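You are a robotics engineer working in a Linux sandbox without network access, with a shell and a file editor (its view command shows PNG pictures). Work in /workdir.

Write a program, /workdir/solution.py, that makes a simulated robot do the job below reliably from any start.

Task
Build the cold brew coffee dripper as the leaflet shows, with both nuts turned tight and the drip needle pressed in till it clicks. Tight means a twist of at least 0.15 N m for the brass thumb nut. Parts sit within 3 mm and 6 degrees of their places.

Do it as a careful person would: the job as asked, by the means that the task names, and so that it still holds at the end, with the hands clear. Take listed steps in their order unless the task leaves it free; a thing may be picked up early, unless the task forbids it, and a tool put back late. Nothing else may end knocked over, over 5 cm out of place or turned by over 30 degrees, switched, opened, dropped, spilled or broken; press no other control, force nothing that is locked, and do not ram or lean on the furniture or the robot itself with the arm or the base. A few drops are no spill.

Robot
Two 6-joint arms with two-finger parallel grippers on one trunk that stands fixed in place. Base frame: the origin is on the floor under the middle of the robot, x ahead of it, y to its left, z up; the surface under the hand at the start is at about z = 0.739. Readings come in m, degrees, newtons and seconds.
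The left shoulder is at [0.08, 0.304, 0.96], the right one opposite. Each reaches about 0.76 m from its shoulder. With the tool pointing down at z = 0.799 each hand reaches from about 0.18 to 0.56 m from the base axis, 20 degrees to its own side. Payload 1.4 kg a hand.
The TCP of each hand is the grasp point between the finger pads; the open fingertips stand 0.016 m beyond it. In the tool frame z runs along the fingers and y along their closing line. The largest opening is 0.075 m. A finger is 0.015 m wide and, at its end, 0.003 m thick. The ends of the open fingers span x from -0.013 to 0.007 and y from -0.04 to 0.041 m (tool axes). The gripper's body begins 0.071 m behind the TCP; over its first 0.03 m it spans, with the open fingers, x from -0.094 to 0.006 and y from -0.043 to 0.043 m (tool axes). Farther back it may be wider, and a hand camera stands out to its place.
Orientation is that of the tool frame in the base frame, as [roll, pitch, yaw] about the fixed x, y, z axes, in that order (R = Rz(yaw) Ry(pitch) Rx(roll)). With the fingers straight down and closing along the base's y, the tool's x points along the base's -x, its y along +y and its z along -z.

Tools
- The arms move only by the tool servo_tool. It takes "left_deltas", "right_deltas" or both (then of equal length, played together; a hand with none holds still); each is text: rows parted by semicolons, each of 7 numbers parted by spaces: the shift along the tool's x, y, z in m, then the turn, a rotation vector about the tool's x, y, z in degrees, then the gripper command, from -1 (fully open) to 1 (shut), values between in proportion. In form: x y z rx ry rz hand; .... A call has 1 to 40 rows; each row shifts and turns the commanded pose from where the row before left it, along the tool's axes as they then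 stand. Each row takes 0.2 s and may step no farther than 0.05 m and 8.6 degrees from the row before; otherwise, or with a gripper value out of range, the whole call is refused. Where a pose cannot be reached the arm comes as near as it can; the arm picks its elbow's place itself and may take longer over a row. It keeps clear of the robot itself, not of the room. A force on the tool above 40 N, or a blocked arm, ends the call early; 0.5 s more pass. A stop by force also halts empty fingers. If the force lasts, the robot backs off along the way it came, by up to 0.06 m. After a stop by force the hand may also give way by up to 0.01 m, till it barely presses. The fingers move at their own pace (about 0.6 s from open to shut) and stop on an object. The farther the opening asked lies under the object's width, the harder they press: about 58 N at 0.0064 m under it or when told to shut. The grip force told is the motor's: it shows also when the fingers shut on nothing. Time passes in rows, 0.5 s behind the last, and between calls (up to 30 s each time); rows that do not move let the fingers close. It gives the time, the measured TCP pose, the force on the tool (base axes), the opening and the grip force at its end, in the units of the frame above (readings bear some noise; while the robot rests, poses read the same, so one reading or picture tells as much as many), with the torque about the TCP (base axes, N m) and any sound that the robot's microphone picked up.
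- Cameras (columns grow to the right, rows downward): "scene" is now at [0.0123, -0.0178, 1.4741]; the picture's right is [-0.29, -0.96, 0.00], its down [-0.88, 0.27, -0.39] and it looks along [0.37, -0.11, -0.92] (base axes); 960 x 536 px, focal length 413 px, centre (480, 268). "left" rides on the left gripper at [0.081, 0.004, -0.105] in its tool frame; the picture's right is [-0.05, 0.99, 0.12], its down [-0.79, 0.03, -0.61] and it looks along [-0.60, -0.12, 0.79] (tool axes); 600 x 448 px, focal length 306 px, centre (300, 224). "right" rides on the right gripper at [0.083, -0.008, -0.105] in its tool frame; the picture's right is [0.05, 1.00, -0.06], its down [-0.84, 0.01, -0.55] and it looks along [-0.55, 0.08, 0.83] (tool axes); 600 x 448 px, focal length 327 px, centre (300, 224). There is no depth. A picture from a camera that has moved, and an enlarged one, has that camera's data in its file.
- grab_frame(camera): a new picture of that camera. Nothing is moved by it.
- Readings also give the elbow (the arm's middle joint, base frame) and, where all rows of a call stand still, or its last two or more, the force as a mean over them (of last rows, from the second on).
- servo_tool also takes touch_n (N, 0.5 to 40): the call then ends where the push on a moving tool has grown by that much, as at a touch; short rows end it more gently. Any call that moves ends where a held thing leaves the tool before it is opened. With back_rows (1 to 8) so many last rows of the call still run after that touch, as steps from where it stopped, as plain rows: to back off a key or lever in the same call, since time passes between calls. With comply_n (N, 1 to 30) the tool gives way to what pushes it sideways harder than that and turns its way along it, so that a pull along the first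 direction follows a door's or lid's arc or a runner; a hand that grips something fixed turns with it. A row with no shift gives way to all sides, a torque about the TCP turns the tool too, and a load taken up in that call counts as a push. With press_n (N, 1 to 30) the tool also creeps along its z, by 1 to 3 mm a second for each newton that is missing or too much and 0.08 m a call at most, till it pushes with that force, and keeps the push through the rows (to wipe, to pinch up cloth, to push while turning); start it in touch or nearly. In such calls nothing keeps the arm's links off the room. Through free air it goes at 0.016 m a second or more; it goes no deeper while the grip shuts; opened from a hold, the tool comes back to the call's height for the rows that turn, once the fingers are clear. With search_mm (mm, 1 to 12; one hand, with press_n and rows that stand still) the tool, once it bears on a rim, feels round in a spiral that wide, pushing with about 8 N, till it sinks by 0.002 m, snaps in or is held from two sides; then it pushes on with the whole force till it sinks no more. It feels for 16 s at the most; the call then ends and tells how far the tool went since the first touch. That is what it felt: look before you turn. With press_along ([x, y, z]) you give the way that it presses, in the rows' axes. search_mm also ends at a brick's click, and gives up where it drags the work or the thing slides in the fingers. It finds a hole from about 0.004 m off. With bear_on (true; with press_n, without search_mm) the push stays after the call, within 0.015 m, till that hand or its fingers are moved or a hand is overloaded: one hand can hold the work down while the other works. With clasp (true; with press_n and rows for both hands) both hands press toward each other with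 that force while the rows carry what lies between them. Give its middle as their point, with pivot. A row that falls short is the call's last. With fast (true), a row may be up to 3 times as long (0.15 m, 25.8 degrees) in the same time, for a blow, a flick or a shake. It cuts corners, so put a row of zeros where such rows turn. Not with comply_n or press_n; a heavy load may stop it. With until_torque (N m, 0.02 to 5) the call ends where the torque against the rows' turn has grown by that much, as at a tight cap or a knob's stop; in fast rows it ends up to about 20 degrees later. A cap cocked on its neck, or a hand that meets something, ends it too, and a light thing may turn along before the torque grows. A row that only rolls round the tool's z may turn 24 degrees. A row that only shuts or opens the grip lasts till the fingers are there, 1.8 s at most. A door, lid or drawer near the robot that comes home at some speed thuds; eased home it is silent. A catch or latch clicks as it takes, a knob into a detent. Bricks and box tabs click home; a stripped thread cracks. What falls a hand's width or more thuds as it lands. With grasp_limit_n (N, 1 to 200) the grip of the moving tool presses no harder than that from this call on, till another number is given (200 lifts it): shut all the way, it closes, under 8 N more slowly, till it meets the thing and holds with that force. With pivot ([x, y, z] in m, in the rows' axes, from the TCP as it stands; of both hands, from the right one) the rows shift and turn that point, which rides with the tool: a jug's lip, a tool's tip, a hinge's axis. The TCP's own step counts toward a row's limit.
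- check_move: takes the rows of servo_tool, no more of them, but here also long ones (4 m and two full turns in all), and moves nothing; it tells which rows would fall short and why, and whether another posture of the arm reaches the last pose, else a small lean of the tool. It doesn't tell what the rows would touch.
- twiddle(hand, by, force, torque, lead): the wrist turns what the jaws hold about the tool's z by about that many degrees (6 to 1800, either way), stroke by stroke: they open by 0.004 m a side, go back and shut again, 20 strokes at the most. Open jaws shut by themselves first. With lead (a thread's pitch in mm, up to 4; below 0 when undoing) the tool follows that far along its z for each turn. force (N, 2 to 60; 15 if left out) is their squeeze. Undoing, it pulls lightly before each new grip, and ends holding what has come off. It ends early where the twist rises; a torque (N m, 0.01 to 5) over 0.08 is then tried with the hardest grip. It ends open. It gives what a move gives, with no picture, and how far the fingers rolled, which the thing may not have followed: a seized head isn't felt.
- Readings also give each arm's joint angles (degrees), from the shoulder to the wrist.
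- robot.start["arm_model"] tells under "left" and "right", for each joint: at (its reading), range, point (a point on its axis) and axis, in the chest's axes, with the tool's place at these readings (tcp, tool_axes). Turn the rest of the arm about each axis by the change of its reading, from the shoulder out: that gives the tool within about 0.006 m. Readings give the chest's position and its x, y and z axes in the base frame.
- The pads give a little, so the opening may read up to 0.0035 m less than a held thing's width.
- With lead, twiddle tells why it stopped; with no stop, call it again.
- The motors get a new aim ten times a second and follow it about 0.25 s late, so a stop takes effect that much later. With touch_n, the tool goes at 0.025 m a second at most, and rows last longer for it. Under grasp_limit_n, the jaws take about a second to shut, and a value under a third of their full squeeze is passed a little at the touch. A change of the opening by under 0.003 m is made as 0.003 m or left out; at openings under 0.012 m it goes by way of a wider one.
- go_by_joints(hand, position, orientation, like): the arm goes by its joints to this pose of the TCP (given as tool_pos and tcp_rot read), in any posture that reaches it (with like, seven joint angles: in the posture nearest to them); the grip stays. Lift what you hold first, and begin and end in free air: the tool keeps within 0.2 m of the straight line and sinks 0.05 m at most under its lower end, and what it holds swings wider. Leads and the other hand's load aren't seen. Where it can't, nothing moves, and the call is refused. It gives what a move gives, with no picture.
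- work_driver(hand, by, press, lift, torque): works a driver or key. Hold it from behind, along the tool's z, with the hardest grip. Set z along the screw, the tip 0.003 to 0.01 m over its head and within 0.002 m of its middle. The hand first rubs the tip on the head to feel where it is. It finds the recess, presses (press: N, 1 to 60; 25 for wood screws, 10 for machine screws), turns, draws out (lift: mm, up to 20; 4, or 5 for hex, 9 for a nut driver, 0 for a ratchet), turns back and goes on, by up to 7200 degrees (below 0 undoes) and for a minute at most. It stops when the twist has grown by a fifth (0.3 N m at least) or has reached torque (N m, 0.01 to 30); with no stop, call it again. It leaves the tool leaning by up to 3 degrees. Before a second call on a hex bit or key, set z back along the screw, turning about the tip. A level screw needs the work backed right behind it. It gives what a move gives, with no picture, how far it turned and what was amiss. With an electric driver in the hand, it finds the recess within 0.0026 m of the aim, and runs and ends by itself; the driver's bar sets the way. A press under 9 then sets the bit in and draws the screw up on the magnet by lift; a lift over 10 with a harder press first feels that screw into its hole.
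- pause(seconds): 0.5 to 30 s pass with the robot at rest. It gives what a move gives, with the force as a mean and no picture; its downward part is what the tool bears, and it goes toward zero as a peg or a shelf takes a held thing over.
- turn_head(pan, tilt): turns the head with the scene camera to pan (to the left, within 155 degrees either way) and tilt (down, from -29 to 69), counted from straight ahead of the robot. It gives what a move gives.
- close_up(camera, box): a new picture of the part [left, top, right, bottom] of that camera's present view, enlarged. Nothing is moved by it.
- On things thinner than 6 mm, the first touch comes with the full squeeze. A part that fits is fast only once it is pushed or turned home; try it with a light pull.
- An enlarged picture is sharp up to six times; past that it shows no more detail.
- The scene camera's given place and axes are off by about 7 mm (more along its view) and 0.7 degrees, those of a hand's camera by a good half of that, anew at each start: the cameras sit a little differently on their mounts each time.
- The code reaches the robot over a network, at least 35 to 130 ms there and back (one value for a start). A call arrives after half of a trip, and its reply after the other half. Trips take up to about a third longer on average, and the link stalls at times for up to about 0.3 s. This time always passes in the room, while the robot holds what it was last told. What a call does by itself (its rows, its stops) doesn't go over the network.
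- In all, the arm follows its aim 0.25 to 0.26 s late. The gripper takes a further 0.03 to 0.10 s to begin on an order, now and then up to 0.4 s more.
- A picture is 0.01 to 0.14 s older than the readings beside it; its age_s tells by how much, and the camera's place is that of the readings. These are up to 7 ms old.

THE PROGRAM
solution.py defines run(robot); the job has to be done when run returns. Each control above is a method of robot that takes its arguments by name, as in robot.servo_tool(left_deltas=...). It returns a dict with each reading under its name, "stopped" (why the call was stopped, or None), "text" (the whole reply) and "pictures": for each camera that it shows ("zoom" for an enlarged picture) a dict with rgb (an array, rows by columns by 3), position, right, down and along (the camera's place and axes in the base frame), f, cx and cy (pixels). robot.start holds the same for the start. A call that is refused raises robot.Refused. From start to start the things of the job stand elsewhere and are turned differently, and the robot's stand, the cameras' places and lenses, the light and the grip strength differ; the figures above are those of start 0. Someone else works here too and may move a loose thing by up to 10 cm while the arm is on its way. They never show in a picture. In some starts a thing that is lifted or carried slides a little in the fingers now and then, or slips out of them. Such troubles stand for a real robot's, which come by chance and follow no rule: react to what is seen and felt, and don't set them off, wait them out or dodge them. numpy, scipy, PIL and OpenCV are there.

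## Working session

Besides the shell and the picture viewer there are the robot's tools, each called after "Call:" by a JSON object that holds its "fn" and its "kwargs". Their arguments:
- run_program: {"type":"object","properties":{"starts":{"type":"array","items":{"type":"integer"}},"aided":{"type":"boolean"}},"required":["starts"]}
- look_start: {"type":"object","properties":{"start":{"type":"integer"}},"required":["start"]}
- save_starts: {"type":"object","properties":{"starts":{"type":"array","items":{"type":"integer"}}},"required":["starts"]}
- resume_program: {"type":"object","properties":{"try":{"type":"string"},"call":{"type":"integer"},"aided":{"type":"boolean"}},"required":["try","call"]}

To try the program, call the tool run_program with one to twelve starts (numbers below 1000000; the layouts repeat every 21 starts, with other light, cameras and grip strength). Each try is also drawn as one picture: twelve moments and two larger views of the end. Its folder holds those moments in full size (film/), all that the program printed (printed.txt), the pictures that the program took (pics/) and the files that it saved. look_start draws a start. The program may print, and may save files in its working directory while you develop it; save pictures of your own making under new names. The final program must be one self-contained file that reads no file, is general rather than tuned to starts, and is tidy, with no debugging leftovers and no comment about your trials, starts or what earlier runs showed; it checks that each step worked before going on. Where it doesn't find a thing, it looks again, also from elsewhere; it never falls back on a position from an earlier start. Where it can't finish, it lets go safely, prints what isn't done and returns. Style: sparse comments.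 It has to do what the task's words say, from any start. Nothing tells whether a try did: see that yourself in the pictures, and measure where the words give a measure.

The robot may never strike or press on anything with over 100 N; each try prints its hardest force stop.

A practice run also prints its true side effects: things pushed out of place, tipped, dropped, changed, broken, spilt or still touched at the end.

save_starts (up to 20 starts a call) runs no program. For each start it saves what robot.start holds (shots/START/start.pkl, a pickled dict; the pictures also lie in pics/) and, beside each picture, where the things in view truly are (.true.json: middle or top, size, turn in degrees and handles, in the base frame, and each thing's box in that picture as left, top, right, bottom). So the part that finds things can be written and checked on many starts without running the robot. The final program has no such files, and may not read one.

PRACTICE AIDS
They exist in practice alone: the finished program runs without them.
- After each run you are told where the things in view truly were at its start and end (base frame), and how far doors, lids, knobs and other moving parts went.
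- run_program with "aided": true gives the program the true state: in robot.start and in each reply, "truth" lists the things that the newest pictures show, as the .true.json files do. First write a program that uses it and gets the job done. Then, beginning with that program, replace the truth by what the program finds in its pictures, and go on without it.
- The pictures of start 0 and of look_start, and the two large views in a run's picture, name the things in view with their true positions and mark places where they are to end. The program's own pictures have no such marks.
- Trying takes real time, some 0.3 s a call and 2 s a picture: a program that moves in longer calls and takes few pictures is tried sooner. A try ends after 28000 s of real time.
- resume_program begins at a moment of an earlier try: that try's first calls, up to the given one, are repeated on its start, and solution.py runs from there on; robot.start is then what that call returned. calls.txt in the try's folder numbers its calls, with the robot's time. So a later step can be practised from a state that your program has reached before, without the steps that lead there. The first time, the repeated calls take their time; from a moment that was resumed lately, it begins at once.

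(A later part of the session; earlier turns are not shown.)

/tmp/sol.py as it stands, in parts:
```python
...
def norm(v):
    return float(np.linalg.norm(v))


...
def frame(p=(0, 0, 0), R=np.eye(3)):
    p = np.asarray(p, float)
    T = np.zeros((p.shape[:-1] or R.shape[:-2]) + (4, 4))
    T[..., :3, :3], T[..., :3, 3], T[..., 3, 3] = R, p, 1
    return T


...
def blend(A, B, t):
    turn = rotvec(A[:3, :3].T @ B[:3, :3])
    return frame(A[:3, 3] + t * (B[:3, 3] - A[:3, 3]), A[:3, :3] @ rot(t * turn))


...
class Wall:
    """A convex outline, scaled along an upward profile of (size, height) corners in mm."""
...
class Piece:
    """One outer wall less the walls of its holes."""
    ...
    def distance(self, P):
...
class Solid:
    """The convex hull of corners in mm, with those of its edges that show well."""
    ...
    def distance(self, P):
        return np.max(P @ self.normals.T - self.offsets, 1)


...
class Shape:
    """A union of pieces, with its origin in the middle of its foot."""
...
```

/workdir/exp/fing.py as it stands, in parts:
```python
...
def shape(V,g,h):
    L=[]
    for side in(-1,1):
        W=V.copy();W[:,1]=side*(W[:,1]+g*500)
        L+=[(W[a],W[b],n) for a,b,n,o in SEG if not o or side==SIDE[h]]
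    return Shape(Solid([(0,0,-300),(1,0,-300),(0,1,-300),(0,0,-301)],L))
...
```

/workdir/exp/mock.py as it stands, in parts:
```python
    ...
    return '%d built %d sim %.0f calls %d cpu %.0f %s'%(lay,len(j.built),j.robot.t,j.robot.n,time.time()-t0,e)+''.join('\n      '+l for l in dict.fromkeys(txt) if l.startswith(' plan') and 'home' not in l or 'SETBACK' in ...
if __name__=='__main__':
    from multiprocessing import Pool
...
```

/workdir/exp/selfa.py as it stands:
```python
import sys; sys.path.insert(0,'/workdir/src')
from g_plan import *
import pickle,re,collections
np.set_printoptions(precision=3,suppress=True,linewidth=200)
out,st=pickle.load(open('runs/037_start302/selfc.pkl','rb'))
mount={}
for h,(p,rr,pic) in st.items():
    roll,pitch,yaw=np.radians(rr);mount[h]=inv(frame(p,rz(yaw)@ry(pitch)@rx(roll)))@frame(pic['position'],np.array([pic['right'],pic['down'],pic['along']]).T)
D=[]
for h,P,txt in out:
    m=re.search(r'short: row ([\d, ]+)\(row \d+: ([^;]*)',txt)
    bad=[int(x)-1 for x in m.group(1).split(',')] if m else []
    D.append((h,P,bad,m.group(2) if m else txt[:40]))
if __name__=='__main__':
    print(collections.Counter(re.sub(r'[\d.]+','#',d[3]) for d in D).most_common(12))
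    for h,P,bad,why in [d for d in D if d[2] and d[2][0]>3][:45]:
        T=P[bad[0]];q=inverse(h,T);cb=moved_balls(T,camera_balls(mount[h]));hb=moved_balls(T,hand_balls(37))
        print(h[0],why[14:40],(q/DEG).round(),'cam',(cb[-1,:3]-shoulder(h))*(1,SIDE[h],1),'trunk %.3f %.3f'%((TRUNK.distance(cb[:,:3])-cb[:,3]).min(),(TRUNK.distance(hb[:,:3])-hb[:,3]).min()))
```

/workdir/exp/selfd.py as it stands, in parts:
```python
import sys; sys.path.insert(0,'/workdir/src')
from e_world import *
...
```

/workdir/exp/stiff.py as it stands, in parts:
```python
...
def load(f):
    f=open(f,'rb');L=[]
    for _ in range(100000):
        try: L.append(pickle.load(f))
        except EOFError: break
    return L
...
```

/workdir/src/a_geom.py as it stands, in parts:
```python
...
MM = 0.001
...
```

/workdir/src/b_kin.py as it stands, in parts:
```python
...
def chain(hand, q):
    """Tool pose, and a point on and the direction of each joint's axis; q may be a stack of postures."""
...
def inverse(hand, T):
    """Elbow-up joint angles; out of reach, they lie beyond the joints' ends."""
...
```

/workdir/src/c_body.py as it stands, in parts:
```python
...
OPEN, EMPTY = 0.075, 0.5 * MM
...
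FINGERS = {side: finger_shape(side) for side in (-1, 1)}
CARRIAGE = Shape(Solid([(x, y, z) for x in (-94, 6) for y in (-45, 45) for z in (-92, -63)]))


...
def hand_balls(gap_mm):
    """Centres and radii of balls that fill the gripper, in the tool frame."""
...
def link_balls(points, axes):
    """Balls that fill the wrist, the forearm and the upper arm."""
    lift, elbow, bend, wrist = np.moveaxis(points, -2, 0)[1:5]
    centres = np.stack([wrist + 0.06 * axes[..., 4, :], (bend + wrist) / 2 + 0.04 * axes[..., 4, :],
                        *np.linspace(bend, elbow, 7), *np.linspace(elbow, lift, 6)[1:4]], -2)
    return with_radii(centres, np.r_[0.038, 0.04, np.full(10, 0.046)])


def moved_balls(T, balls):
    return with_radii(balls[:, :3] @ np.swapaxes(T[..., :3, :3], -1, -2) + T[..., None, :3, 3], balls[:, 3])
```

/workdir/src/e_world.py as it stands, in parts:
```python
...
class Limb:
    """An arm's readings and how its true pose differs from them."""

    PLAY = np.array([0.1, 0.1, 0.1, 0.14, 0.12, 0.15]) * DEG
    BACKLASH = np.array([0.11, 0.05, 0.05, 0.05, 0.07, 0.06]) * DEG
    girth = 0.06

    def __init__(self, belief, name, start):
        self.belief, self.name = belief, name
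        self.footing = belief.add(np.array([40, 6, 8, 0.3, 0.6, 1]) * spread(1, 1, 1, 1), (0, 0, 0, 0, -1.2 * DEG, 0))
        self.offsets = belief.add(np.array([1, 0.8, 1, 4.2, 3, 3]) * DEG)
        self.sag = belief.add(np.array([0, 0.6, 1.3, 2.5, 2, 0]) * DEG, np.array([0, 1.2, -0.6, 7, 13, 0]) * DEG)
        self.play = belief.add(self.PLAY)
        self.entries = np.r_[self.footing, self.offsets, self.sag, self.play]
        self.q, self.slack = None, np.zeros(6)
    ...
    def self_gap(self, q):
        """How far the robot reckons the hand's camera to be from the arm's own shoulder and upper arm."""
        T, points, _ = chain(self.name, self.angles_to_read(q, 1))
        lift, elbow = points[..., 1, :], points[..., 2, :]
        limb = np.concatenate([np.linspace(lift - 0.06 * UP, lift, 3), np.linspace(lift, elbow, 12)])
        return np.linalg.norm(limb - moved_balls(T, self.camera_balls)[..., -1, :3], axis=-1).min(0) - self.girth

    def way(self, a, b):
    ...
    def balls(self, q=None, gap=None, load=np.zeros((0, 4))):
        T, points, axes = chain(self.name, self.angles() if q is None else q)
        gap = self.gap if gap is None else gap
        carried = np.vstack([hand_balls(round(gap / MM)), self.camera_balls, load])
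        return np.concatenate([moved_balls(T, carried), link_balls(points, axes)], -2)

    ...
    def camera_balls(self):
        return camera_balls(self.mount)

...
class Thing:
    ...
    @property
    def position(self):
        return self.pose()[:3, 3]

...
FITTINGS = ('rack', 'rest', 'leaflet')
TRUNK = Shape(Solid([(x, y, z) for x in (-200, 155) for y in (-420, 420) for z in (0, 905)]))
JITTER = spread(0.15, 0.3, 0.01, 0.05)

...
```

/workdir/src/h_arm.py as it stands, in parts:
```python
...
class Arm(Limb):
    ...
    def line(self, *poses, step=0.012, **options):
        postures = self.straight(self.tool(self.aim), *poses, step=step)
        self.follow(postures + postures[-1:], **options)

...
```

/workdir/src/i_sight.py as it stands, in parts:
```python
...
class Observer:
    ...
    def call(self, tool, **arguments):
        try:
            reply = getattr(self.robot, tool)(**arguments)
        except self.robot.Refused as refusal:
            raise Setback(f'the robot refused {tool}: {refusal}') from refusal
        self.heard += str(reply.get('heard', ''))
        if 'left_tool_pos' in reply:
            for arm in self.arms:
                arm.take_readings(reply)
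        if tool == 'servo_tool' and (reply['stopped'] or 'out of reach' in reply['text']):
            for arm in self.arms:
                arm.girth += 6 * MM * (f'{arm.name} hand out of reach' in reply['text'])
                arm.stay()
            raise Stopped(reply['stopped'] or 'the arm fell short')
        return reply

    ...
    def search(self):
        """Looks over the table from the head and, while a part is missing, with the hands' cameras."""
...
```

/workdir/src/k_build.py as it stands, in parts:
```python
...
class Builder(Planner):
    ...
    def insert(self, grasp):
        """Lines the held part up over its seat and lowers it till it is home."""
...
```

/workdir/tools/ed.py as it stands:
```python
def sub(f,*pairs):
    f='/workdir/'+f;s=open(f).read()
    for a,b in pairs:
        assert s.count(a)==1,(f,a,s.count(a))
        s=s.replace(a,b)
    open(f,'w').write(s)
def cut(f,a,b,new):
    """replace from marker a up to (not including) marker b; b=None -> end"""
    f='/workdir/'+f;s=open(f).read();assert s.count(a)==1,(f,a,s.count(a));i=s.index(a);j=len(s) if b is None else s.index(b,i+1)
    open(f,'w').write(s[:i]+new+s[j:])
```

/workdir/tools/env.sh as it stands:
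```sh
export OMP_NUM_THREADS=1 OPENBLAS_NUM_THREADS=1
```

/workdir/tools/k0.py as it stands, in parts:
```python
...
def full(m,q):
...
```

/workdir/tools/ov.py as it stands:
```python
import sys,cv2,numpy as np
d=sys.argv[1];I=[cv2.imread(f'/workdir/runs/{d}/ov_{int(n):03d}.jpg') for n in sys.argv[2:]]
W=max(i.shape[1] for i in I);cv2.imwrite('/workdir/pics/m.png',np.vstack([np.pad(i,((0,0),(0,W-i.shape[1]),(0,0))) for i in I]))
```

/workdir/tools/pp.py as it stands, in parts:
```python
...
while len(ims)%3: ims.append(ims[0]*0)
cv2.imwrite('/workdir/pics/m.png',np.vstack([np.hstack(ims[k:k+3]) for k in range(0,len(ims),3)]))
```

```bash
cd /workdir && . tools/env.sh && cat > exp/selfe.py <<'E'
import sys; sys.path.insert(0,'/workdir/src')
from g_plan import *
import pickle,re,collections
from scipy.optimize import least_squares
np.set_printoptions(precision=1,suppress=True,linewidth=200)
D=[]
for run in ('042_start429','042_start302'):
    out,st=pickle.load(open(f'runs/{run}/selfc.pkl','rb'));mount={}
    for h,(p,rr,pic) in st.items():
        roll,pitch,yaw=np.radians(rr);mount[h]=inv(frame(p,rz(yaw)@ry(pitch)@rx(roll)))@frame(pic['position'],np.array([pic['right'],pic['down'],pic['along']]).T)
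    for h,P,txt in out:
        m=re.search(r'short: row ([\d, ]+)\(row \d+: ([^;]*)',txt)
        bad=[int(x)-1 for x in m.group(1).split(',')] if m else []
        D.append((h,P,bad,m.group(2) if m else txt[:40],mount[h]))
B=[(h,blend(P[bad[0]-1],P[bad[0]],.5),M) for h,P,bad,why,M in D if bad and bad[0]>2 and 'body' in why]
if __name__=='__main__':
    print(collections.Counter((re.sub(r'[\d.]+','#',d[3]),bool(d[2]) and d[2][0]>2) for d in D).most_common(12))
    T=np.array([b[1] for b in B]);cam=np.array([moved_balls(b[1],camera_balls(b[2])) for b in B]);hand=moved_balls(T,hand_balls(75))
    links=np.array([link_balls(*chain(h,inverse(h,t))[1:])[:3] for h,t,_ in B])
    def box(balls,x,y,lo,hi):
        c=balls[...,:3]*1000;d=np.stack([c[...,0]-x,np.abs(c[...,1])-y,np.maximum(lo-c[...,2],c[...,2]-hi)],-1)
        return np.linalg.norm(np.maximum(d,0),axis=-1)+np.minimum(d.max(-1),0)-balls[...,3]*1000
    def seg(h,t,c):
        _,p,_=chain(h,inverse(h,t));l=np.concatenate([np.linspace(p[1]-.06*UP,p[1],3),np.linspace(p[1],p[2],12)]);return np.linalg.norm(l-c,axis=1).min()*1000
    own=np.array([seg(h,t,c[-1,:3]) for (h,t,_),c in zip(B,cam)])
    def parts(p):
        f=lambda b:box(b,*p[:4]).min(1)
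        return np.array([f(cam[:,-1:])-p[4],f(cam[:,:-1])-p[5],f(hand[:,:FINGER_BALLS])-p[6],f(hand[:,FINGER_BALLS:-5])-p[7],f(hand[:,-5:])-p[8],f(links)-p[9],own-p[10]]).T
    p0=np.array([155,420,850,905,0,0,0,0,0,0,50.])
    print('now',np.percentile(parts(np.array([155,420,0,905,0,0,0,0,0,0,60.])).min(1),[0,5,25,50,75,95,99,100]))
    r=least_squares(lambda p:np.r_[parts(p).min(1),(p-p0)*.05],p0,loss='soft_l1',f_scale=2);print(r.x)
    R=parts(r.x);print(len(R),np.percentile(R.min(1),[0,5,25,50,75,95,99,100]))
    for j in range(7):
        k=R.argmin(1)==j
        if k.any(): print(j,k.sum(),np.percentile(R[k,j],[0,5,25,50,75,95,100]))
    for k in np.argsort(-R.min(1))[:14]: print(R[k],T[k,:3,3]*1000,'toward robot in tool axes',-T[k,0,:3]*10)
E
python exp/selfe.py
```

```text
[(('every row is in reach', False), 883), (("the arm would meet the robot's body", True), 605), (('the arm would meet the other arm', False), 267), (("the arm would meet the robot's body", False), 62), (('the arm would meet the other arm', True), 13)]
now [-34.1 -22.1 -11.2  -1.8   7.3  11.7  16.1  22.2]
[189.2 456.6 785.6 893.8 -49.3 -25.4 -27.6 -22.6 -50.6   0.   50.2]
605 [-11.3  -6.4  -2.9   0.1   2.5  14.7  34.6  46.7]
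1 91 [-7.4 -5.7 -2.3 -0.   2.2  5.5  9.3]
2 406 [-11.3  -6.3  -3.1   0.2   2.7  25.9  46.7]
3 66 [-8.  -6.8 -2.5  0.1  1.9  3.6  6.5]
6 42 [-11.3  -9.5  -3.6  -0.1   3.9  11.   38.1]
[207.3 177.7  46.7 115.4 162.7 164.1 177. ] [ 202.5 -302.   926.8] toward robot in tool axes [-6.1 -7.9  0.7]
[157.9 149.2  39.8 113.3 169.5 173.4  38.1] [ 145.5 -255.2  926.5] toward robot in tool axes [ 9.4 -2.3 -2.4]
[218.6 154.1  37.3  72.4 129.  123.9 187.7] [ 217.5 -305.3  909.2] toward robot in tool axes [-7.2 -6.8  0.9]
[199.4 174.4  37.1 108.4 158.8 168.5 185.2] [193.5 390.9 925.3] toward robot in tool axes [ 0.  -9.9 -1.3]
[147.5 139.5  35.5 107.9 167.1 182.5  52.8] [ 181.5 -255.4  924.5] toward robot in tool axes [ 7.7 -5.5 -3.3]
[178.7 167.6  34.7 108.  162.4 173.  110.8] [ 190.5 -258.3  925.3] toward robot in tool axes [-1.3  9.7 -1.8]
[185.2 173.2  34.6 107.3 159.  172.1 114.4] [184.5 240.5 924.9] toward robot in tool axes [ 4.2  8.9 -1.8]
[181.  169.2  34.6 105.2 163.  176.8 149.5] [211.5 307.1 929.4] toward robot in tool axes [-3.1 -9.1 -2.8]
[176.4 165.3  33.1 106.6 159.5 171.8  81. ] [ 193.5 -303.2  922.8] toward robot in tool axes [ 2.7 -9.5 -1.8]
[179.9 168.1  32.3 106.2 154.9 167.3  64. ] [ 172.5 -328.6  918.2] toward robot in tool axes [ 7.4  6.7 -0.7]
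[162.9 152.6  30.2 102.3 162.1 171.7 142.1] [196.5 340.6 922.5] toward robot in tool axes [ 1.2 -9.6 -2.7]
[181.5 167.6  30.1 103.6 153.6 167.2  83.5] [190.5 319.5 918. ] toward robot in tool axes [ 4.9 -8.6 -1.1]
[110.1 104.6  29.8  96.5 159.4 175.3  38.3] [ 181.5 -251.3  917.4] toward robot in tool axes [ 7.9 -3.3 -5.1]
[163.7 153.5  29.4 103.3 158.6 172.5  97.5] [187.5 246.5 918.2] toward robot in tool axes [ 5.6  8.  -2.1]
```

```bash
cd /workdir && . tools/env.sh && cat > exp/selff.py <<'E'
from selfe import *
T=np.array([b[1] for b in B]);cam=np.array([moved_balls(b[1],camera_balls(b[2])) for b in B]);hand=moved_balls(T,hand_balls(75))
balls=np.concatenate([hand,cam],1)*1000
d=(TRUNK.distance(balls[...,:3].reshape(-1,3)/1000).reshape(balls.shape[:2])*1000-balls[...,3])
import matplotlib;matplotlib.use('Agg');import matplotlib.pyplot as plt
E
python -c "import matplotlib" 2>&1; cat > exp/selff.py <<'E'
from selfe import *
# all free poses: the space their balls take up outlines the body
im=np.full((2*330,2*2*330,3),255,np.uint8)
for h,P,bad,why,M in D:
    if bad and (bad[0]<3): continue
    T=P[(bad[0] if bad else len(P))-1]
    for b,col in ((moved_balls(T,hand_balls(75)[:FINGER_BALLS]),0),(moved_balls(T,hand_balls(75)[FINGER_BALLS:]),1),(moved_balls(T,camera_balls(M)),2)):
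        for x,y,z,r in b*1000:
            if abs(y)>380: continue
            panel=int(abs(abs(y)-300)<45)
            if panel==0 and abs(y)>200: continue
            o=np.zeros(im.shape[:2],np.uint8) if 0 else None
            ch=np.ascontiguousarray(im[...,col]) if 0 else None
            L=globals().setdefault('LAY',[np.full(im.shape[:2],255,np.uint8) for _ in range(3)])
            if x<320: cv2.circle(L[col],(int(2*x+660*panel),int(2*(1070-z))),int(2*r),0,-1)
im=np.dstack(LAY)
for p in (0,1):
    for x in range(0,330,50): cv2.line(im,(2*x+660*p,0),(2*x+660*p,660),(128,128,128),1);cv2.putText(im,str(x),(2*x+660*p,12),0,.4,(128,128,128))
for z in range(750,1070,50): cv2.line(im,(0,2*(1070-z)),(1320,2*(1070-z)),(128,128,128),1);cv2.putText(im,str(z),(0,2*(1070-z)),0,.4,(128,128,128))
cv2.imwrite('pics/m.png',im)
E
python exp/selff.py
```

```text
Traceback (most recent call last):
  File "<string>", line 1, in <module>
    import matplotlib
ModuleNotFoundError: No module named 'matplotlib'
```

View /workdir/pics/m.png

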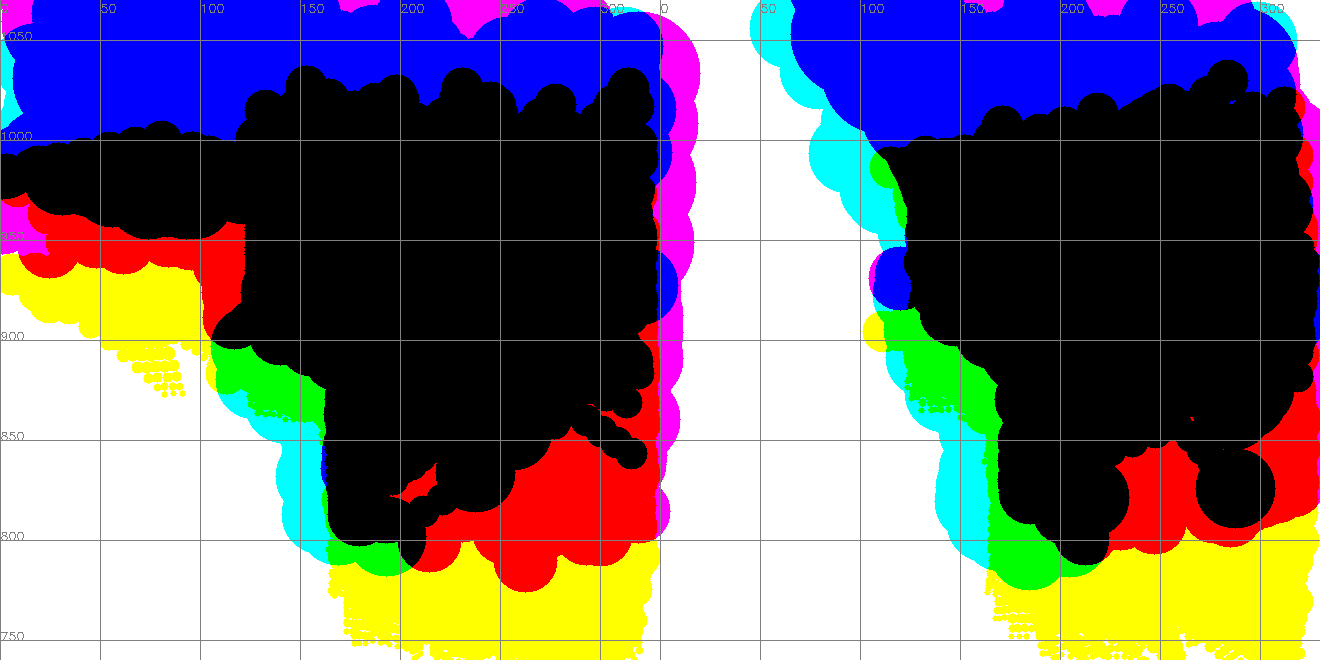

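```bash
cd /workdir && . tools/env.sh && cat > exp/selff.py <<'E'
from selfe import *
import selfa
B+=[(h,blend(P[bad[0]-1],P[bad[0]],.5),selfa.mount[h]) for h,P,bad,why in selfa.D if bad and bad[0]>3 and 'body' in why]
T=np.array([b[1] for b in B]);cam=np.array([moved_balls(b[1],camera_balls(b[2])) for b in B])*1000;hand=moved_balls(T,hand_balls(75))*1000
links=np.array([link_balls(*chain(h,inverse(h,t))[1:])[:5] for h,t,_ in B])*1000
def body(b,x,y,z,r,top):
    d=np.stack([b[...,0]-x,np.abs(b[...,1])-y,b[...,2]-z],-1);e=np.stack([np.hypot(b[...,0]-60,np.abs(b[...,1])-300)-r,b[...,2]-top],-1)
    f=lambda d:(np.linalg.norm(np.maximum(d,0),axis=-1)+np.minimum(d.max(-1),0)-b[...,3]).min(1)
    return [f(d),f(e)]
def seg(h,t,c):
    _,p,_=chain(h,inverse(h,t));l=np.concatenate([np.linspace(p[1]-.06*UP,p[1],3),np.linspace(p[1],p[2],12)]);return np.linalg.norm(l*1000-c,axis=1).min()
own=np.array([seg(h,t,c[-1,:3]) for (h,t,_),c in zip(B,cam)])
def parts(p): return np.array(body(hand[:,:FINGER_BALLS],*p[:5])+body(hand[:,FINGER_BALLS:],*p[:5])+[v-p[5] for v in body(cam[:,:-1],*p[:5])]+[own-p[6],body(links,*p[:5])[0]-p[7]]).T
p0=np.array([165,420,860,60,960,0,50.,0])
r=least_squares(lambda p:np.r_[parts(p).min(1),(p-p0)*.05],p0,loss='soft_l1',f_scale=2);print(r.x)
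R=parts(r.x);print(len(R),np.percentile(R.min(1),[0,5,25,50,75,95,99,100]))
for j in range(R.shape[1]):
    k=R.argmin(1)==j
    if k.any(): print(j,k.sum(),np.percentile(R[k,j],[0,5,25,50,75,95,100]))
for k in np.argsort(-R.min(1))[:24]: print(R[k].round(),T[k,:3,3]*1000,cam[k,-1,:3].round(),(inverse(B[k][0],T[k])/DEG).round())
E
python exp/selff.py
```

```text
[163.053 432.487 858.581  64.468 984.789   1.584  47.573   1.117]
984 [-32.188  -8.086  -2.162  -0.015   2.563   7.568  13.704  23.628]
0 472 [-7.037 -3.804 -1.482 -0.277  1.586  4.007  8.385]
1 71 [-11.491  -7.595  -1.262   2.178   4.547   8.648   9.459]
2 21 [-5.918 -5.541 -3.669 -0.93   1.972  4.742  4.923]
3 30 [-16.049 -10.66   -4.552   0.431   2.215   6.22    8.747]
4 141 [-21.773  -7.317  -2.16    1.025   4.255  11.86   23.243]
5 133 [-32.188 -17.004  -6.747  -1.028   3.134  10.593  23.628]
6 115 [-19.926 -10.13   -4.794   0.019   3.657  10.041  17.536]
7 1 [0.003 0.003 0.003 0.003 0.003 0.003 0.003]
[ 66.  82.  80.  50.  38.  24.  28. 178.] [ 230.728 -167.683  903.737] [  77. -208.  896.] [ 61. -46. 162.  21. -39. -35.]
[ 28. 117.  72.  34.  23.  24.  29. 157.] [ 90.846 -61.991 898.746] [ 108. -219.  881.] [ 73. -49. 169.   3.  16.  10.]
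[ 58. 127.  65.  53.  32.  21.  22. 167.] [ 165.865 -515.39   879.566] [  71. -387.  891.] [-68. -38. 164.   6.   8.   7.]
[ 58. 136.  50.  81.  18.  21.  20. 145.] [135.159 527.928 823.921] [103. 373. 880.] [ 69. -13. 158.   3.   7.  11.]
[ 88.  36. 157.  38. 149.  23.  18. 256.] [ 173.28  -375.257  962.785] [  25. -343. 1010.] [-46. -55. 141.  63.  17.  25.]
[ 24.  30. 103.  26. 157.  31.  16. 196.] [175.5   285.82  900.804] [  85.  354. 1025.] [-15. -30. 144.  61.   1. -19.]
[ 33. 136.  25. 100.  16.  48.  52. 129.] [ 154.231 -520.727  801.556] [  64. -415.  879.] [-61.  -3. 155.   3.  -4.  16.]
[ 54.  96.  55. 100.  14.  91. 101. 142.] [253.5   371.56  773.441] [148. 438. 880.] [ 20.  10. 147.  18. -11. -46.]
[ 78.  81.  90.  38.  35.  14.  17. 177.] [ 231.653 -168.884  922.584] [  83. -219.  892.] [ 64. -57. 166.  19. -43. -28.]
[116.  65. 171.  62. 159.  33.  14. 266.] [219.701 290.215 978.65 ] [  67.  346. 1020.] [  5. -52. 139.  58. -13. -17.]
[134.  52. 170.  50. 140.  14.  17. 207.] [ 110.417 -451.849 1017.994] [  10. -330.  999.] [-45. -78. 146.  51. -22.  14.]
[ 83. 183.  67. 137.  13.  63.  60. 138.] [255.562 489.049 798.648] [139. 398. 877.] [ 44.   5. 146.   4.  -1.  -2.]
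[ 42. 126.  47.  88.  39.  16.  13. 155.] [ 103.311 -511.613  827.031] [  55. -380.  902.] [-79. -14. 155.  15.   2.   4.]
[ 62. 141.  46. 103.  12.  68.  74. 139.] [238.268 483.729 816.893] [ 89. 434. 874.] [ 51.  -6. 154.   3. -15. -25.]
[145.  78. 146.  57.  73.  12.  17. 172.] [ 250.098 -384.421  993.013] [ 104. -373.  930.] [-56. -75. 162.  24.  45.  15.]
[ 41. 141.  39. 133.  12.  38.  35. 129.] [244.5   423.017 770.009] [149. 344. 878.] [ 33.  11. 146.  11.   3.   7.]
[ 64. 110.  66. 105.  12.  33.  33. 150.] [ 247.5   -343.272  789.012] [ 144. -252.  878.] [ 12.  18. 142.  28. -36. -30.]
[107.  47. 165.  47. 138.  11.  18. 249.] [ 134.35  -167.425  979.938] [ 115. -325.  997.] [ 38. -59. 142.  60.  28.  31.]
[133.  52. 176.  53. 137.  11.  21. 250.] [202.963 351.628 995.953] [ 36. 362. 996.] [ 53. -61. 141.  62. -39. -38.]
[ 24.  67.  87.  69. 135.  13.  11. 193.] [ 202.5   -301.739  874.217] [ 117. -335. 1005.] [  3. -11. 140.  54.  -0.  11.]
[ 49.  64. 126.  58. 161.  35.  10. 217.] [ 174.856 -213.143  921.422] [ 110. -313. 1027.] [ 33. -27. 138.  61.   7.  13.]
[ 88. 132.  78.  89.  10.  21.  24. 139.] [ 286.5   -308.603  798.079] [ 141. -325.  874.] [  3.  -5. 157.   3.  -5.   7.]
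[ 28.  98.  28.  91.  10. 130. 167. 114.] [ 256.5   -167.31   782.461] [152. -90. 875.] [ 32.   1. 157.   6. -12. -85.]
[ 91. 145.  78. 106.  10.  38.  39. 143.] [298.5   356.495 820.432] [143. 359. 872.] [ 31.  -3. 153.   5. -29. -10.]
```

```bash
cd /workdir && cat src/c_shapes.py | cut -c1-170
```

```text
from b_kin import *


# ---------------------------------------------------------------- shapes

SLACK = 0.05 * MM


class Wall:
    """A convex outline, scaled along an upward profile of (size, height) corners in mm."""

    def __init__(self, outline, profile, centre=(0, 0), sharp=False):
        self.round = outline is None
        if self.round:
            a = np.arange(48) * np.pi / 24
            outline = np.c_[np.cos(a), np.sin(a)]
        self.outline = np.asarray(outline, float)
        self.profile = np.array(profile, float) * MM
        self.centre = np.array(centre, float) * MM
        self.sharp = sharp
        self.sides = np.roll(self.outline, -1, 0) - self.outline
        self.normals = unit(self.sides[:, ::-1] * (1, -1))
        self.offsets = np.sum(self.normals * self.outline, 1)

    def sizes_at(self, z):
        for (a, z0), (b, z1) in zip(self.profile, self.profile[1:]):
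            if z0 < z < z1:
                return a, b
        return None

    def loop(self, size, z, step):
        ends = np.cumsum(np.linalg.norm(self.sides, axis=1))
        count = 4 * max(6, int(ends[-1] * size / step / 4))
        at = (np.arange(count) + 0.5) * ends[-1] / count
        k = np.searchsorted(ends, at)
        along = unit(self.sides[k])
        xy = (self.outline[k] + self.sides[k] - along * (ends[k] - at)[:, None]) * size + self.centre
        return np.c_[xy, np.full(count, z), along, np.zeros(count)]

    def uprights(self, eye, step):
        """Upright edges: a sharp outline's corners, or else the two contours seen from the eye."""
        found = []
        to_eye = eye[:2] - self.centre
        for (a, z0), (b, z1) in zip(self.profile, self.profile[1:]):
            if z1 - z0 < 2.5 * MM:
                continue
            if self.sharp:
                spots = self.outline
            elif self.round:
                cos = (a + (b - a) * (eye[2] - z0) / (z1 - z0)) / (norm(to_eye) + 1e-9)
                if abs(cos) > 0.97:
                    continue
                angles = np.arctan2(to_eye[1], to_eye[0]) + np.arccos(cos) * np.array([-1, 1])
                spots = np.c_[np.cos(angles), np.sin(angles)]
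            else:
                facing = self.normals @ to_eye > self.offsets * a
                spots = self.outline[facing != np.roll(facing, 1)]
            count = max(2, int((z1 - z0) / step))
            t = (np.arange(count)[:, None] + 0.5) / count
            for spot in spots:
                low, high = np.r_[spot * a + self.centre, z0], np.r_[spot * b + self.centre, z1]
                found.append(np.c_[low + t * (high - low), np.tile(unit(high - low), (count, 1))])
        return found

    def outside(self, xy, size):
        """Signed distance of points from the outline."""
        if self.round:
            return np.linalg.norm(xy - self.centre, axis=-1) - size
        return np.max((xy - self.centre) @ self.normals.T - self.offsets * size, -1)

    def clip(self, start, way, size):
        """The stretch of each line that runs inside the outline."""
        start = start - self.centre
        if not self.round:
            return clip_planes(start, way, self.normals, self.offsets * size - SLACK)
        a, b = np.sum(way * way, 1) + 1e-15, np.sum(start * way, 1)
        root = b * b - a * (np.sum(start * start, 1) - (size - SLACK) ** 2)
        half = np.where(root > 0, np.sqrt(np.abs(root)), -1.0)
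        return (-b - half) / a, (-b + half) / a


def clip_planes(start, way, normals, offsets):
    rate = way @ normals.T
    rate[np.abs(rate) < 1e-12] = 1e-12
    t = (offsets - start @ normals.T) / rate
    return np.where(rate < 0, t, -np.inf).max(1), np.where(rate > 0, t, np.inf).min(1)


class Piece:
    """One outer wall less the walls of its holes."""

    def __init__(self, outer, *holes, clear=False, rings=(), step=2 * MM):
        self.outer, self.clear, self.step = outer, clear, step
        self.walls = (outer,) + holes
        loops = [w.loop(size, z, step) for w in self.walls for size, z in w.profile]
        loops += [outer.loop(outer.profile[-1, 0], z * MM, 2 * step) for z in rings]
        self.loops = np.vstack(loops)
        self.corners = np.vstack([np.c_[outer.outline * size + outer.centre, np.full(len(outer.outline), z)]
                                  for size, z in outer.profile])
        levels = np.unique(np.concatenate([w.profile[:, 1] for w in self.walls]))
        self.slabs = []
        for z0, z1 in zip(levels, levels[1:]):
            z = (z0 + z1) / 2
            self.slabs.append((z0, z1, outer.sizes_at(z), [(h, h.sizes_at(z)) for h in holes if h.sizes_at(z)]))

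    def edges(self, eye):
        return np.vstack([self.loops] + [e for w in self.walls for e in w.uprights(eye, self.step)])

    def hides(self, P, eye):
        hidden = np.zeros(len(P), bool)
        way = eye - P
        way[np.abs(way[:, 2]) < 1e-9, 2] = 1e-9
        for z0, z1, sizes, holes in () if self.clear else self.slabs:
            ta, tb = (z0 + SLACK - P[:, 2]) / way[:, 2], (z1 - SLACK - P[:, 2]) / way[:, 2]
            t0, t1 = self.outer.clip(P[:, :2], way[:, :2], min(sizes))
            t0 = np.maximum(np.maximum(t0, np.minimum(ta, tb)), 0)
            t1 = np.minimum(np.minimum(t1, np.maximum(ta, tb)), 1)
            k = np.flatnonzero((t1 > t0) & ~hidden)
            for hole, widths in holes:
                if len(k):
                    ends = [hole.outside(P[k, :2] + t[k, None] * way[k, :2], max(widths)) for t in (t0, t1)]
                    k = k[np.maximum(*ends) > SLACK]
            hidden[k] = True
        return hidden

    def distance(self, P):
        nearest = np.full(len(P), np.inf)
        for z0, z1, sizes, holes in self.slabs:
            aside = self.outer.outside(P[:, :2], max(sizes))
            for hole, widths in holes:
                aside = np.maximum(aside, -hole.outside(P[:, :2], min(widths)))
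            above = np.maximum(z0 - P[:, 2], P[:, 2] - z1)
            nearest = np.minimum(nearest, np.where((aside > 0) & (above > 0), np.hypot(aside, above), np.maximum(aside, above)))
        return nearest


class Domed(Piece):
    """A cylinder with a rounded top, of which only the contour shows."""

    def __init__(self, radius, side, height):
        super().__init__(turned((radius, 0), (radius, side), (0.7 * radius, height)), step=1.5 * MM)
        self.centre, self.axes = UP * side * MM, np.array([radius, radius, height - side]) * MM

    def edges(self, eye):
        edges, to_eye = super().edges(eye), (eye - self.centre) / self.axes
        across = unit(np.cross(to_eye, UP))
        axes, a = np.array([across, np.cross(across, unit(to_eye))]), np.linspace(0.1, np.pi - 0.1, 22)
        contour = to_eye / (to_eye @ to_eye) + np.c_[np.cos(a), np.sin(a)] @ axes
        along = unit(np.c_[-np.sin(a), np.cos(a)] @ axes * self.axes)
        return np.vstack([edges[edges[:, 2] < self.centre[2] - SLACK], np.c_[self.centre + contour * self.axes, along]])

    def hides(self, P, eye):
        return super().hides(P, eye) & ((P[:, 2] < self.centre[2]) | (np.linalg.norm((P - self.centre) / self.axes, axis=1) > 1.1))


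class Solid:
    """The convex hull of corners in mm, with those of its edges that show well."""

    def __init__(self, corners, lines=()):
        self.corners = np.array(corners, float) * MM
        planes = np.unique(ConvexHull(self.corners).equations.round(7), axis=0)
        self.normals, self.offsets = planes[:, :3], -planes[:, 3]
        rows = [np.zeros((0, 6))]
        for a, b, count in lines:
            a, b, t = np.multiply(a, MM), np.multiply(b, MM), (np.arange(count)[:, None] + 0.5) / count
            rows.append(np.c_[a + t * (b - a), np.tile(unit(b - a), (count, 1))])
        self.lines = np.vstack(rows)

    def edges(self, eye):
        return self.lines

    def hides(self, P, eye):
        t0, t1 = clip_planes(P, eye - P, self.normals, self.offsets - SLACK)
        return np.minimum(t1, 1) > np.maximum(t0, 0)

    def distance(self, P):
        return np.max(P @ self.normals.T - self.offsets, 1)


class Balls:
    def __init__(self, balls):
        self.centres, self.radii = balls[:, :3], balls[:, 3]
        self.corners = np.vstack([self.centres + np.outer(self.radii, 1.8 * d) for d in np.r_[np.eye(3), -np.eye(3)]])

    def hides(self, P, eye):
        way, to = P - eye, self.centres - eye
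        length = np.linalg.norm(way, axis=1, keepdims=True)
        along = way @ to.T / length
        return np.any((np.sum(to * to, 1) - along ** 2 < self.radii ** 2) & (along > 0) & (along < length), 1)

    def distance(self, P):
        return np.min(np.linalg.norm(P[:, None] - self.centres, axis=2) - self.radii, 1)


class Shape:
    """A union of pieces, with its origin in the middle of its foot."""

    def __init__(self, *pieces):
        self.pieces = pieces
        self.corners = np.vstack([p.corners for p in pieces])
        self.low, self.high = self.corners.min(0), self.corners.max(0)
        self.height = self.high[2]
        self.radius = np.linalg.norm(self.corners[:, :2], axis=1).max()
        self.middle = (self.low + self.high) / 2
        self.reach = np.linalg.norm(self.corners - self.middle, axis=1).max()

    def edges(self, eye):
        """Rows of point and direction along every edge."""
        return np.vstack([p.edges(eye) for p in self.pieces])

    def hides(self, P, eye):
        way, to = unit(P - eye), self.middle - eye
        near = np.flatnonzero(to @ to - (way @ to) ** 2 < self.reach ** 2)
        hidden = np.zeros(len(P), bool)
        for piece in self.pieces if len(near) else ():
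            hidden[near] |= piece.hides(P[near], eye)
        return hidden

    def distance(self, P):
        return np.min([p.distance(P) for p in self.pieces], 0)

    @cached_property
    def skin(self):
        """Points spread over the surface."""
        counts = np.minimum(np.ceil((self.high - self.low) / (1.5 * MM)).astype(int) + 1, 70)
        axes = [np.linspace(a, b, n) for a, b, n in zip(self.low, self.high, counts)]
        P = np.stack(np.meshgrid(*axes), -1).reshape(-1, 3)
        P = P[np.random.default_rng(0).permutation(len(P))[:30000]]
        inner = np.all([self.distance(P + d * 1.6 * MM) < 1e-6 for d in np.r_[np.eye(3), -np.eye(3)]], 0)
        P = np.vstack([self.corners, P[(self.distance(P) < 1e-6) & ~inner]])
        return P[np.unique(np.round(P / (10 * MM)), axis=0, return_index=True)[1]]


def turned(*profile):
    return Wall(None, profile)


def square(*profile, x=0):
    return Wall([(1, -1), (1, 1), (-1, 1), (-1, -1)], profile, (x, 0), sharp=True)


def block(length, width, height, y=0):
    outline = np.array([(1, -1), (1, 1), (-1, 1), (-1, -1)]) * (length / 2, width / 2)
    return Piece(Wall(outline, [(1, 0), (1, height)], (0, y), sharp=True), step=4 * MM)


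def plate(discs, height, facets):
    a = np.arange(facets) * 2 * np.pi / facets
    points = np.vstack([np.c_[x + r * np.cos(a), y + r * np.sin(a)] for x, y, r in discs])
    return Wall(points[ConvexHull(points).vertices], [(1, 0), (1, height)])


SPAN = 72
SHAPES = {
    'base': Shape(Piece(plate([(x, y, 14) for x in (-86, 86) for y in (-48, 48)], 26, 16),
                        turned((30.5, 12), (30.5, 25), (31.5, 26)),
                        *[square((6.3, 12), (6.3, 25), (7.3, 26), x=x) for x in (-SPAN, SPAN)], step=3 * MM)),
    'shelf': Shape(Piece(plate([(0, 0, 36), (SPAN, 0, 17), (-SPAN, 0, 17)], 10, 24),
                         turned((22.5, 0), (22.5, 9), (23.5, 10)),
                         *[square((6.4, 0), (6.4, 9), (7.4, 10), x=x) for x in (-SPAN, SPAN)], step=3 * MM)),
    'cup': Shape(Piece(turned((29, 0), (30, 1), (30, 31.8)), turned((26.6, 4), (26.6, 31), (27.6, 31.8)))),
    'beaker': Shape(Piece(turned((24.2, 0), (26, 2), (26, 84.7)), turned((23, 4), (23, 84.7)),
                          clear=True, rings=(35, 47, 59, 71))),
    'funnel': Shape(Piece(turned((20.4, 0), (22.4, 2), (22.4, 8), (28, 8), (28, 22.7)),
                          turned((2.7, 0), (2.7, 3), (19.2, 3), (19.2, 11), (25, 15), (25.3, 22.7)))),
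    'long': Shape(Piece(square((5, 0), (6, 1), (6, 13), (11, 13), (11, 132), (6, 132), (6, 154), (5, 155)), step=3 * MM)),
    'amber': Shape(Piece(turned((20.2, 0), (22, 2), (22, 28), (27, 28), (27, 62.7)),
                         turned((18.8, 4), (18.8, 31), (24, 34), (24, 62.7)), clear=True)),
    'filter': Shape(Piece(turned((17, 0), (18, 1), (18, 4), (2, 4), (2, 37), (6, 39), (6, 49), (5, 50)))),
    'dish': Shape(Piece(turned((22, 0), (23.4, 1.5), (23.4, 6), (28, 6), (28, 17.7)),
                        turned((20.3, 2.6), (20.3, 9), (25.6, 12), (25.6, 17.7)))),
    'short': Shape(Piece(square((11, 0), (11, 70), (6, 70), (6, 77.5), (5, 78.7))),
                   Piece(turned((3, 78.7), (3, 89), (2, 90)))),
    'nut': Shape(Domed(12.2, 10.5, 16)),
    'flask': Shape(Piece(turned((20.2, 0), (22, 2), (22, 22), (30, 22), (30, 76.6)),
                         turned((19, 3), (19, 25), (27, 28), (27, 76.6)), clear=True, rings=(35.7, 46, 56.5, 67)),
                   Piece(turned((7.8, 3), (7.8, 16)), turned((3, 3), (3, 12), (6, 16)))),
    'needle': Shape(Piece(turned((1.5, 0), (3, 2), (3, 80.5), (6.3, 80.5), (6.3, 98), (4.4, 100)))),
    'lid': Shape(Piece(turned((24.8, 0), (26.4, 1.6), (26.4, 6), (30, 6), (30, 15), (29, 16)),
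                       turned((9.2, 0), (7.7, 1.4), (7.7, 16)))),
    'rack': Shape(block(220, 60, 18.8)),
    'rest': Shape(block(184, 10.5, 15.5, -40), block(184, 10.5, 15.5, 40), block(10.5, 69.5, 6)),
    'leaflet': Shape(Solid([(x, y, z) for y in (-226, 226) for x, z in ((-2, 0), (156, 274), (175, 0))])),
}
```

```bash
cd /workdir && . tools/env.sh && python - <<'E'
import sys; sys.path.insert(0,'tools')
from ed import sub
sub('src/e_world.py',("    girth = 0.06\n","    berth = 8 * MM\n"),
('''        """How far the robot reckons the hand's camera to be from the arm's own shoulder and upper arm."""
''','''        """How much nearer the robot, which goes by its readings, lets the hand come to the trunk and the upper arm."""
'''),
('''        return np.linalg.norm(limb - moved_balls(T, self.camera_balls)[..., -1, :3], axis=-1).min(0) - self.girth
''','''        balls = moved_balls(T, np.vstack([hand_balls(round(OPEN / MM)), self.camera_balls]))
        gaps, near = np.ones(balls.shape[:-1]), balls[..., 0] < 0.23
        gaps[near] = TRUNK.distance(balls[near][:, :3]) - balls[near][:, 3]
        return np.minimum(gaps.min(-1), np.linalg.norm(limb - balls[..., -1, :3], axis=-1).min(0) - 0.052) - self.berth
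'''),
('''TRUNK = Shape(Solid([(x, y, z) for x in (-200, 155) for y in (-420, 420) for z in (0, 905)]))
''',''))
sub('src/c_body.py',('''CARRIAGE = Shape(Solid([(x, y, z) for x in (-94, 6) for y in (-45, 45) for z in (-92, -63)]))
''','''CARRIAGE = Shape(Solid(list(product((-94, 6), (-45, 45), (-92, -63)))))
TRUNK = Shape(Solid(list(product((-200, 162), (-432, 432), (0, 858)))), Solid(list(product((-120, 10), (-60, 60), (858, 1500)))),
              *[Piece(Wall(None, [(62, 858), (62, 980)], (60, y))) for y in (-300, 300)])
'''))
sub('src/i_sight.py',("arm.girth += 6 * MM","arm.berth += 5 * MM"))
E
head -20 src/a_geom.py; awk -F/ '$1>=353 && $1<=416' runs/041_start422/say.txt | grep -v review | cut -c1-190 | sed -E 's/; dish.*//' | head -90
```

```text
from collections import namedtuple
from contextlib import contextmanager, suppress
from copy import copy
from functools import cached_property, lru_cache, partial
from itertools import combinations, islice, product

import cv2
import numpy as np
from scipy.spatial import ConvexHull

UP = np.array([0.0, 0.0, 1.0])
DEG = np.pi / 180
MM = 0.001


# ---------------------------------------------------------------- geometry

def unit(v):
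    return v / (np.linalg.norm(v, axis=-1, keepdims=True) + 1e-12)

353/506/648 SOUND heard: thud
354/508/649 SETBACK forced drop short [0.48 0.12 0.96] 0
356/509/650 SETBACK Stopped('dropped')
367/516/663 find short 1.23 (0.97 0.47 0.90) [539.  29.] lying 1.21 (0.93 0.67 0.90) [495.  85.] lying 1.16 (0.97 0.47 0.90) [539.  29.] lying 1.15 (0.93 0.67 0.90) [495.  85.] lying
367/516/663 plan short 11.7 left [-27. 62. 59. 45. -7. -25.] lean 15 75 home
370/526/671     sight#98 short 0.59 0.56 0.55 0.49/247 0.97/75 z2 2 d [1.03 0.89 -0.3 ]
372/530/674    settle [1.64 0. 2.2 ] 0.456 [0. 0. 0. 0. 0. 0.]
373/532/675    settle [0.59 -0.4 -0.22] 0.166 [-0.02 0.27 -0.13 0.19 -0.05 0.05]
374/533/676  gap 21.6 22.4 [-1.17 0.72 1.29]
378/543/694     sight#99 long,short,dish,shelf,long,base 0.77 0.83 0.81/487 0.83/1261 z2 13 d [-0.41 -0.9 -0.79]
378/543/694     sight#100 short 0.58 0.55 0.51 0.48/212 0.67/282 z2 2 d [0.05 0.94 0.23]
382/547/707     sight#101 long,short,dish,shelf,long,base 0.57 0.81 0.78/377 0.83/1270 z2 30 d [-0.33 -0.37 -1.06]
382/547/707     sight#102 short 0.55 0.52 0.49 0.47/210 0.62/282 z2 6 d [-0.01 0.2 0.18]
382/547/707   lined up [2.06 0.75 33.35] 4.66
385/550/718     sight#103 long,short,dish,shelf,long,base 0.70 0.81 0.78/415 0.83/1271 z2 25 d [-0.56 -0.29 -0.93]
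387/553/726 SETBACK Setback('the dripper leans')
392/561/741     sight#104 long,short,dish,shelf,long,base 0.41 0.77 0.66 0.78/1445 z2 88 d [0.43 0.08 0.02]
392/561/741    truth s 1.020 [0.36, 0.052, 0.757] -87 dish [ 2. -0.] [184.3 202. ] t0; filter [0. 0.] [130.4 180.4] t0; glass [ 1. -0.] [126.5 190.2] t0; funnel [0. 0.] [ 92.2 115.7] t0; bea
392/561/741   sway [-1.95 0.07 0.25 0.1 -0.04 0.57]
392/561/742 leaving short 9.21 True
395/567/754     sight#105 long,short,dish,shelf,long,base 0.46 0.76 0.76 0.79/483 0.79/1260 z2 16 d [-1.15 -1.23 1.37]
395/567/755     sight#106 short 0.57 0.53 0.50 0.48/209 0.65/283 z2 2 d [-0.05 -0.06 0.01]
399/572/772     sight#107 long,short,dish,shelf,long,base 0.34 0.35 0.73 0.64/496 0.81/1276 z2 42 d [5.1 0.3 0.23]
401/575/783 SETBACK Setback('the dripper leans')
406/583/803     sight#108 long,short,dish,shelf,long,base 0.33 0.32 0.57 0.64 0.71/1475 z2 15 d [-2.75 -0.22 -0.3 ]
406/583/803    truth s 1.020 [0.36, 0.052, 0.757] -87 dish [ 2. -0.] [184.3 202. ] t0; filter [0. 0.] [130.4 180.4] t0; glass [ 1. -0.] [126.5 190.2] t0; funnel [0. 0.] [ 92.2 115.7] t0; bea
406/583/803   sway [-0.39 0.15 0.09 0.2 0.18 0.49]
406/583/803 leaving short 11.7 True
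409/590/817     sight#109 long,short,dish,shelf,long,base 0.49 0.66 0.71 0.81/453 0.72/1274 z2 27 d [-3.02 -1.46 1.24]
409/590/817     sight#110 short 0.56 0.52 0.49 0.46/210 0.65/283 z2 2 d [0.02 -0.03 -0.04]
413/595/834     sight#111 long,short,dish,shelf,long,base 0.35 0.39 0.78 0.78/475 0.82/1270 z2 24 d [-0.17 -0.07 0.08]
415/598/846 SETBACK Setback('the dripper leans')
```

```bash
cd /workdir && . tools/env.sh && python tools/ov.py 041_start422 98 100 102
```

```text
(no output)
```

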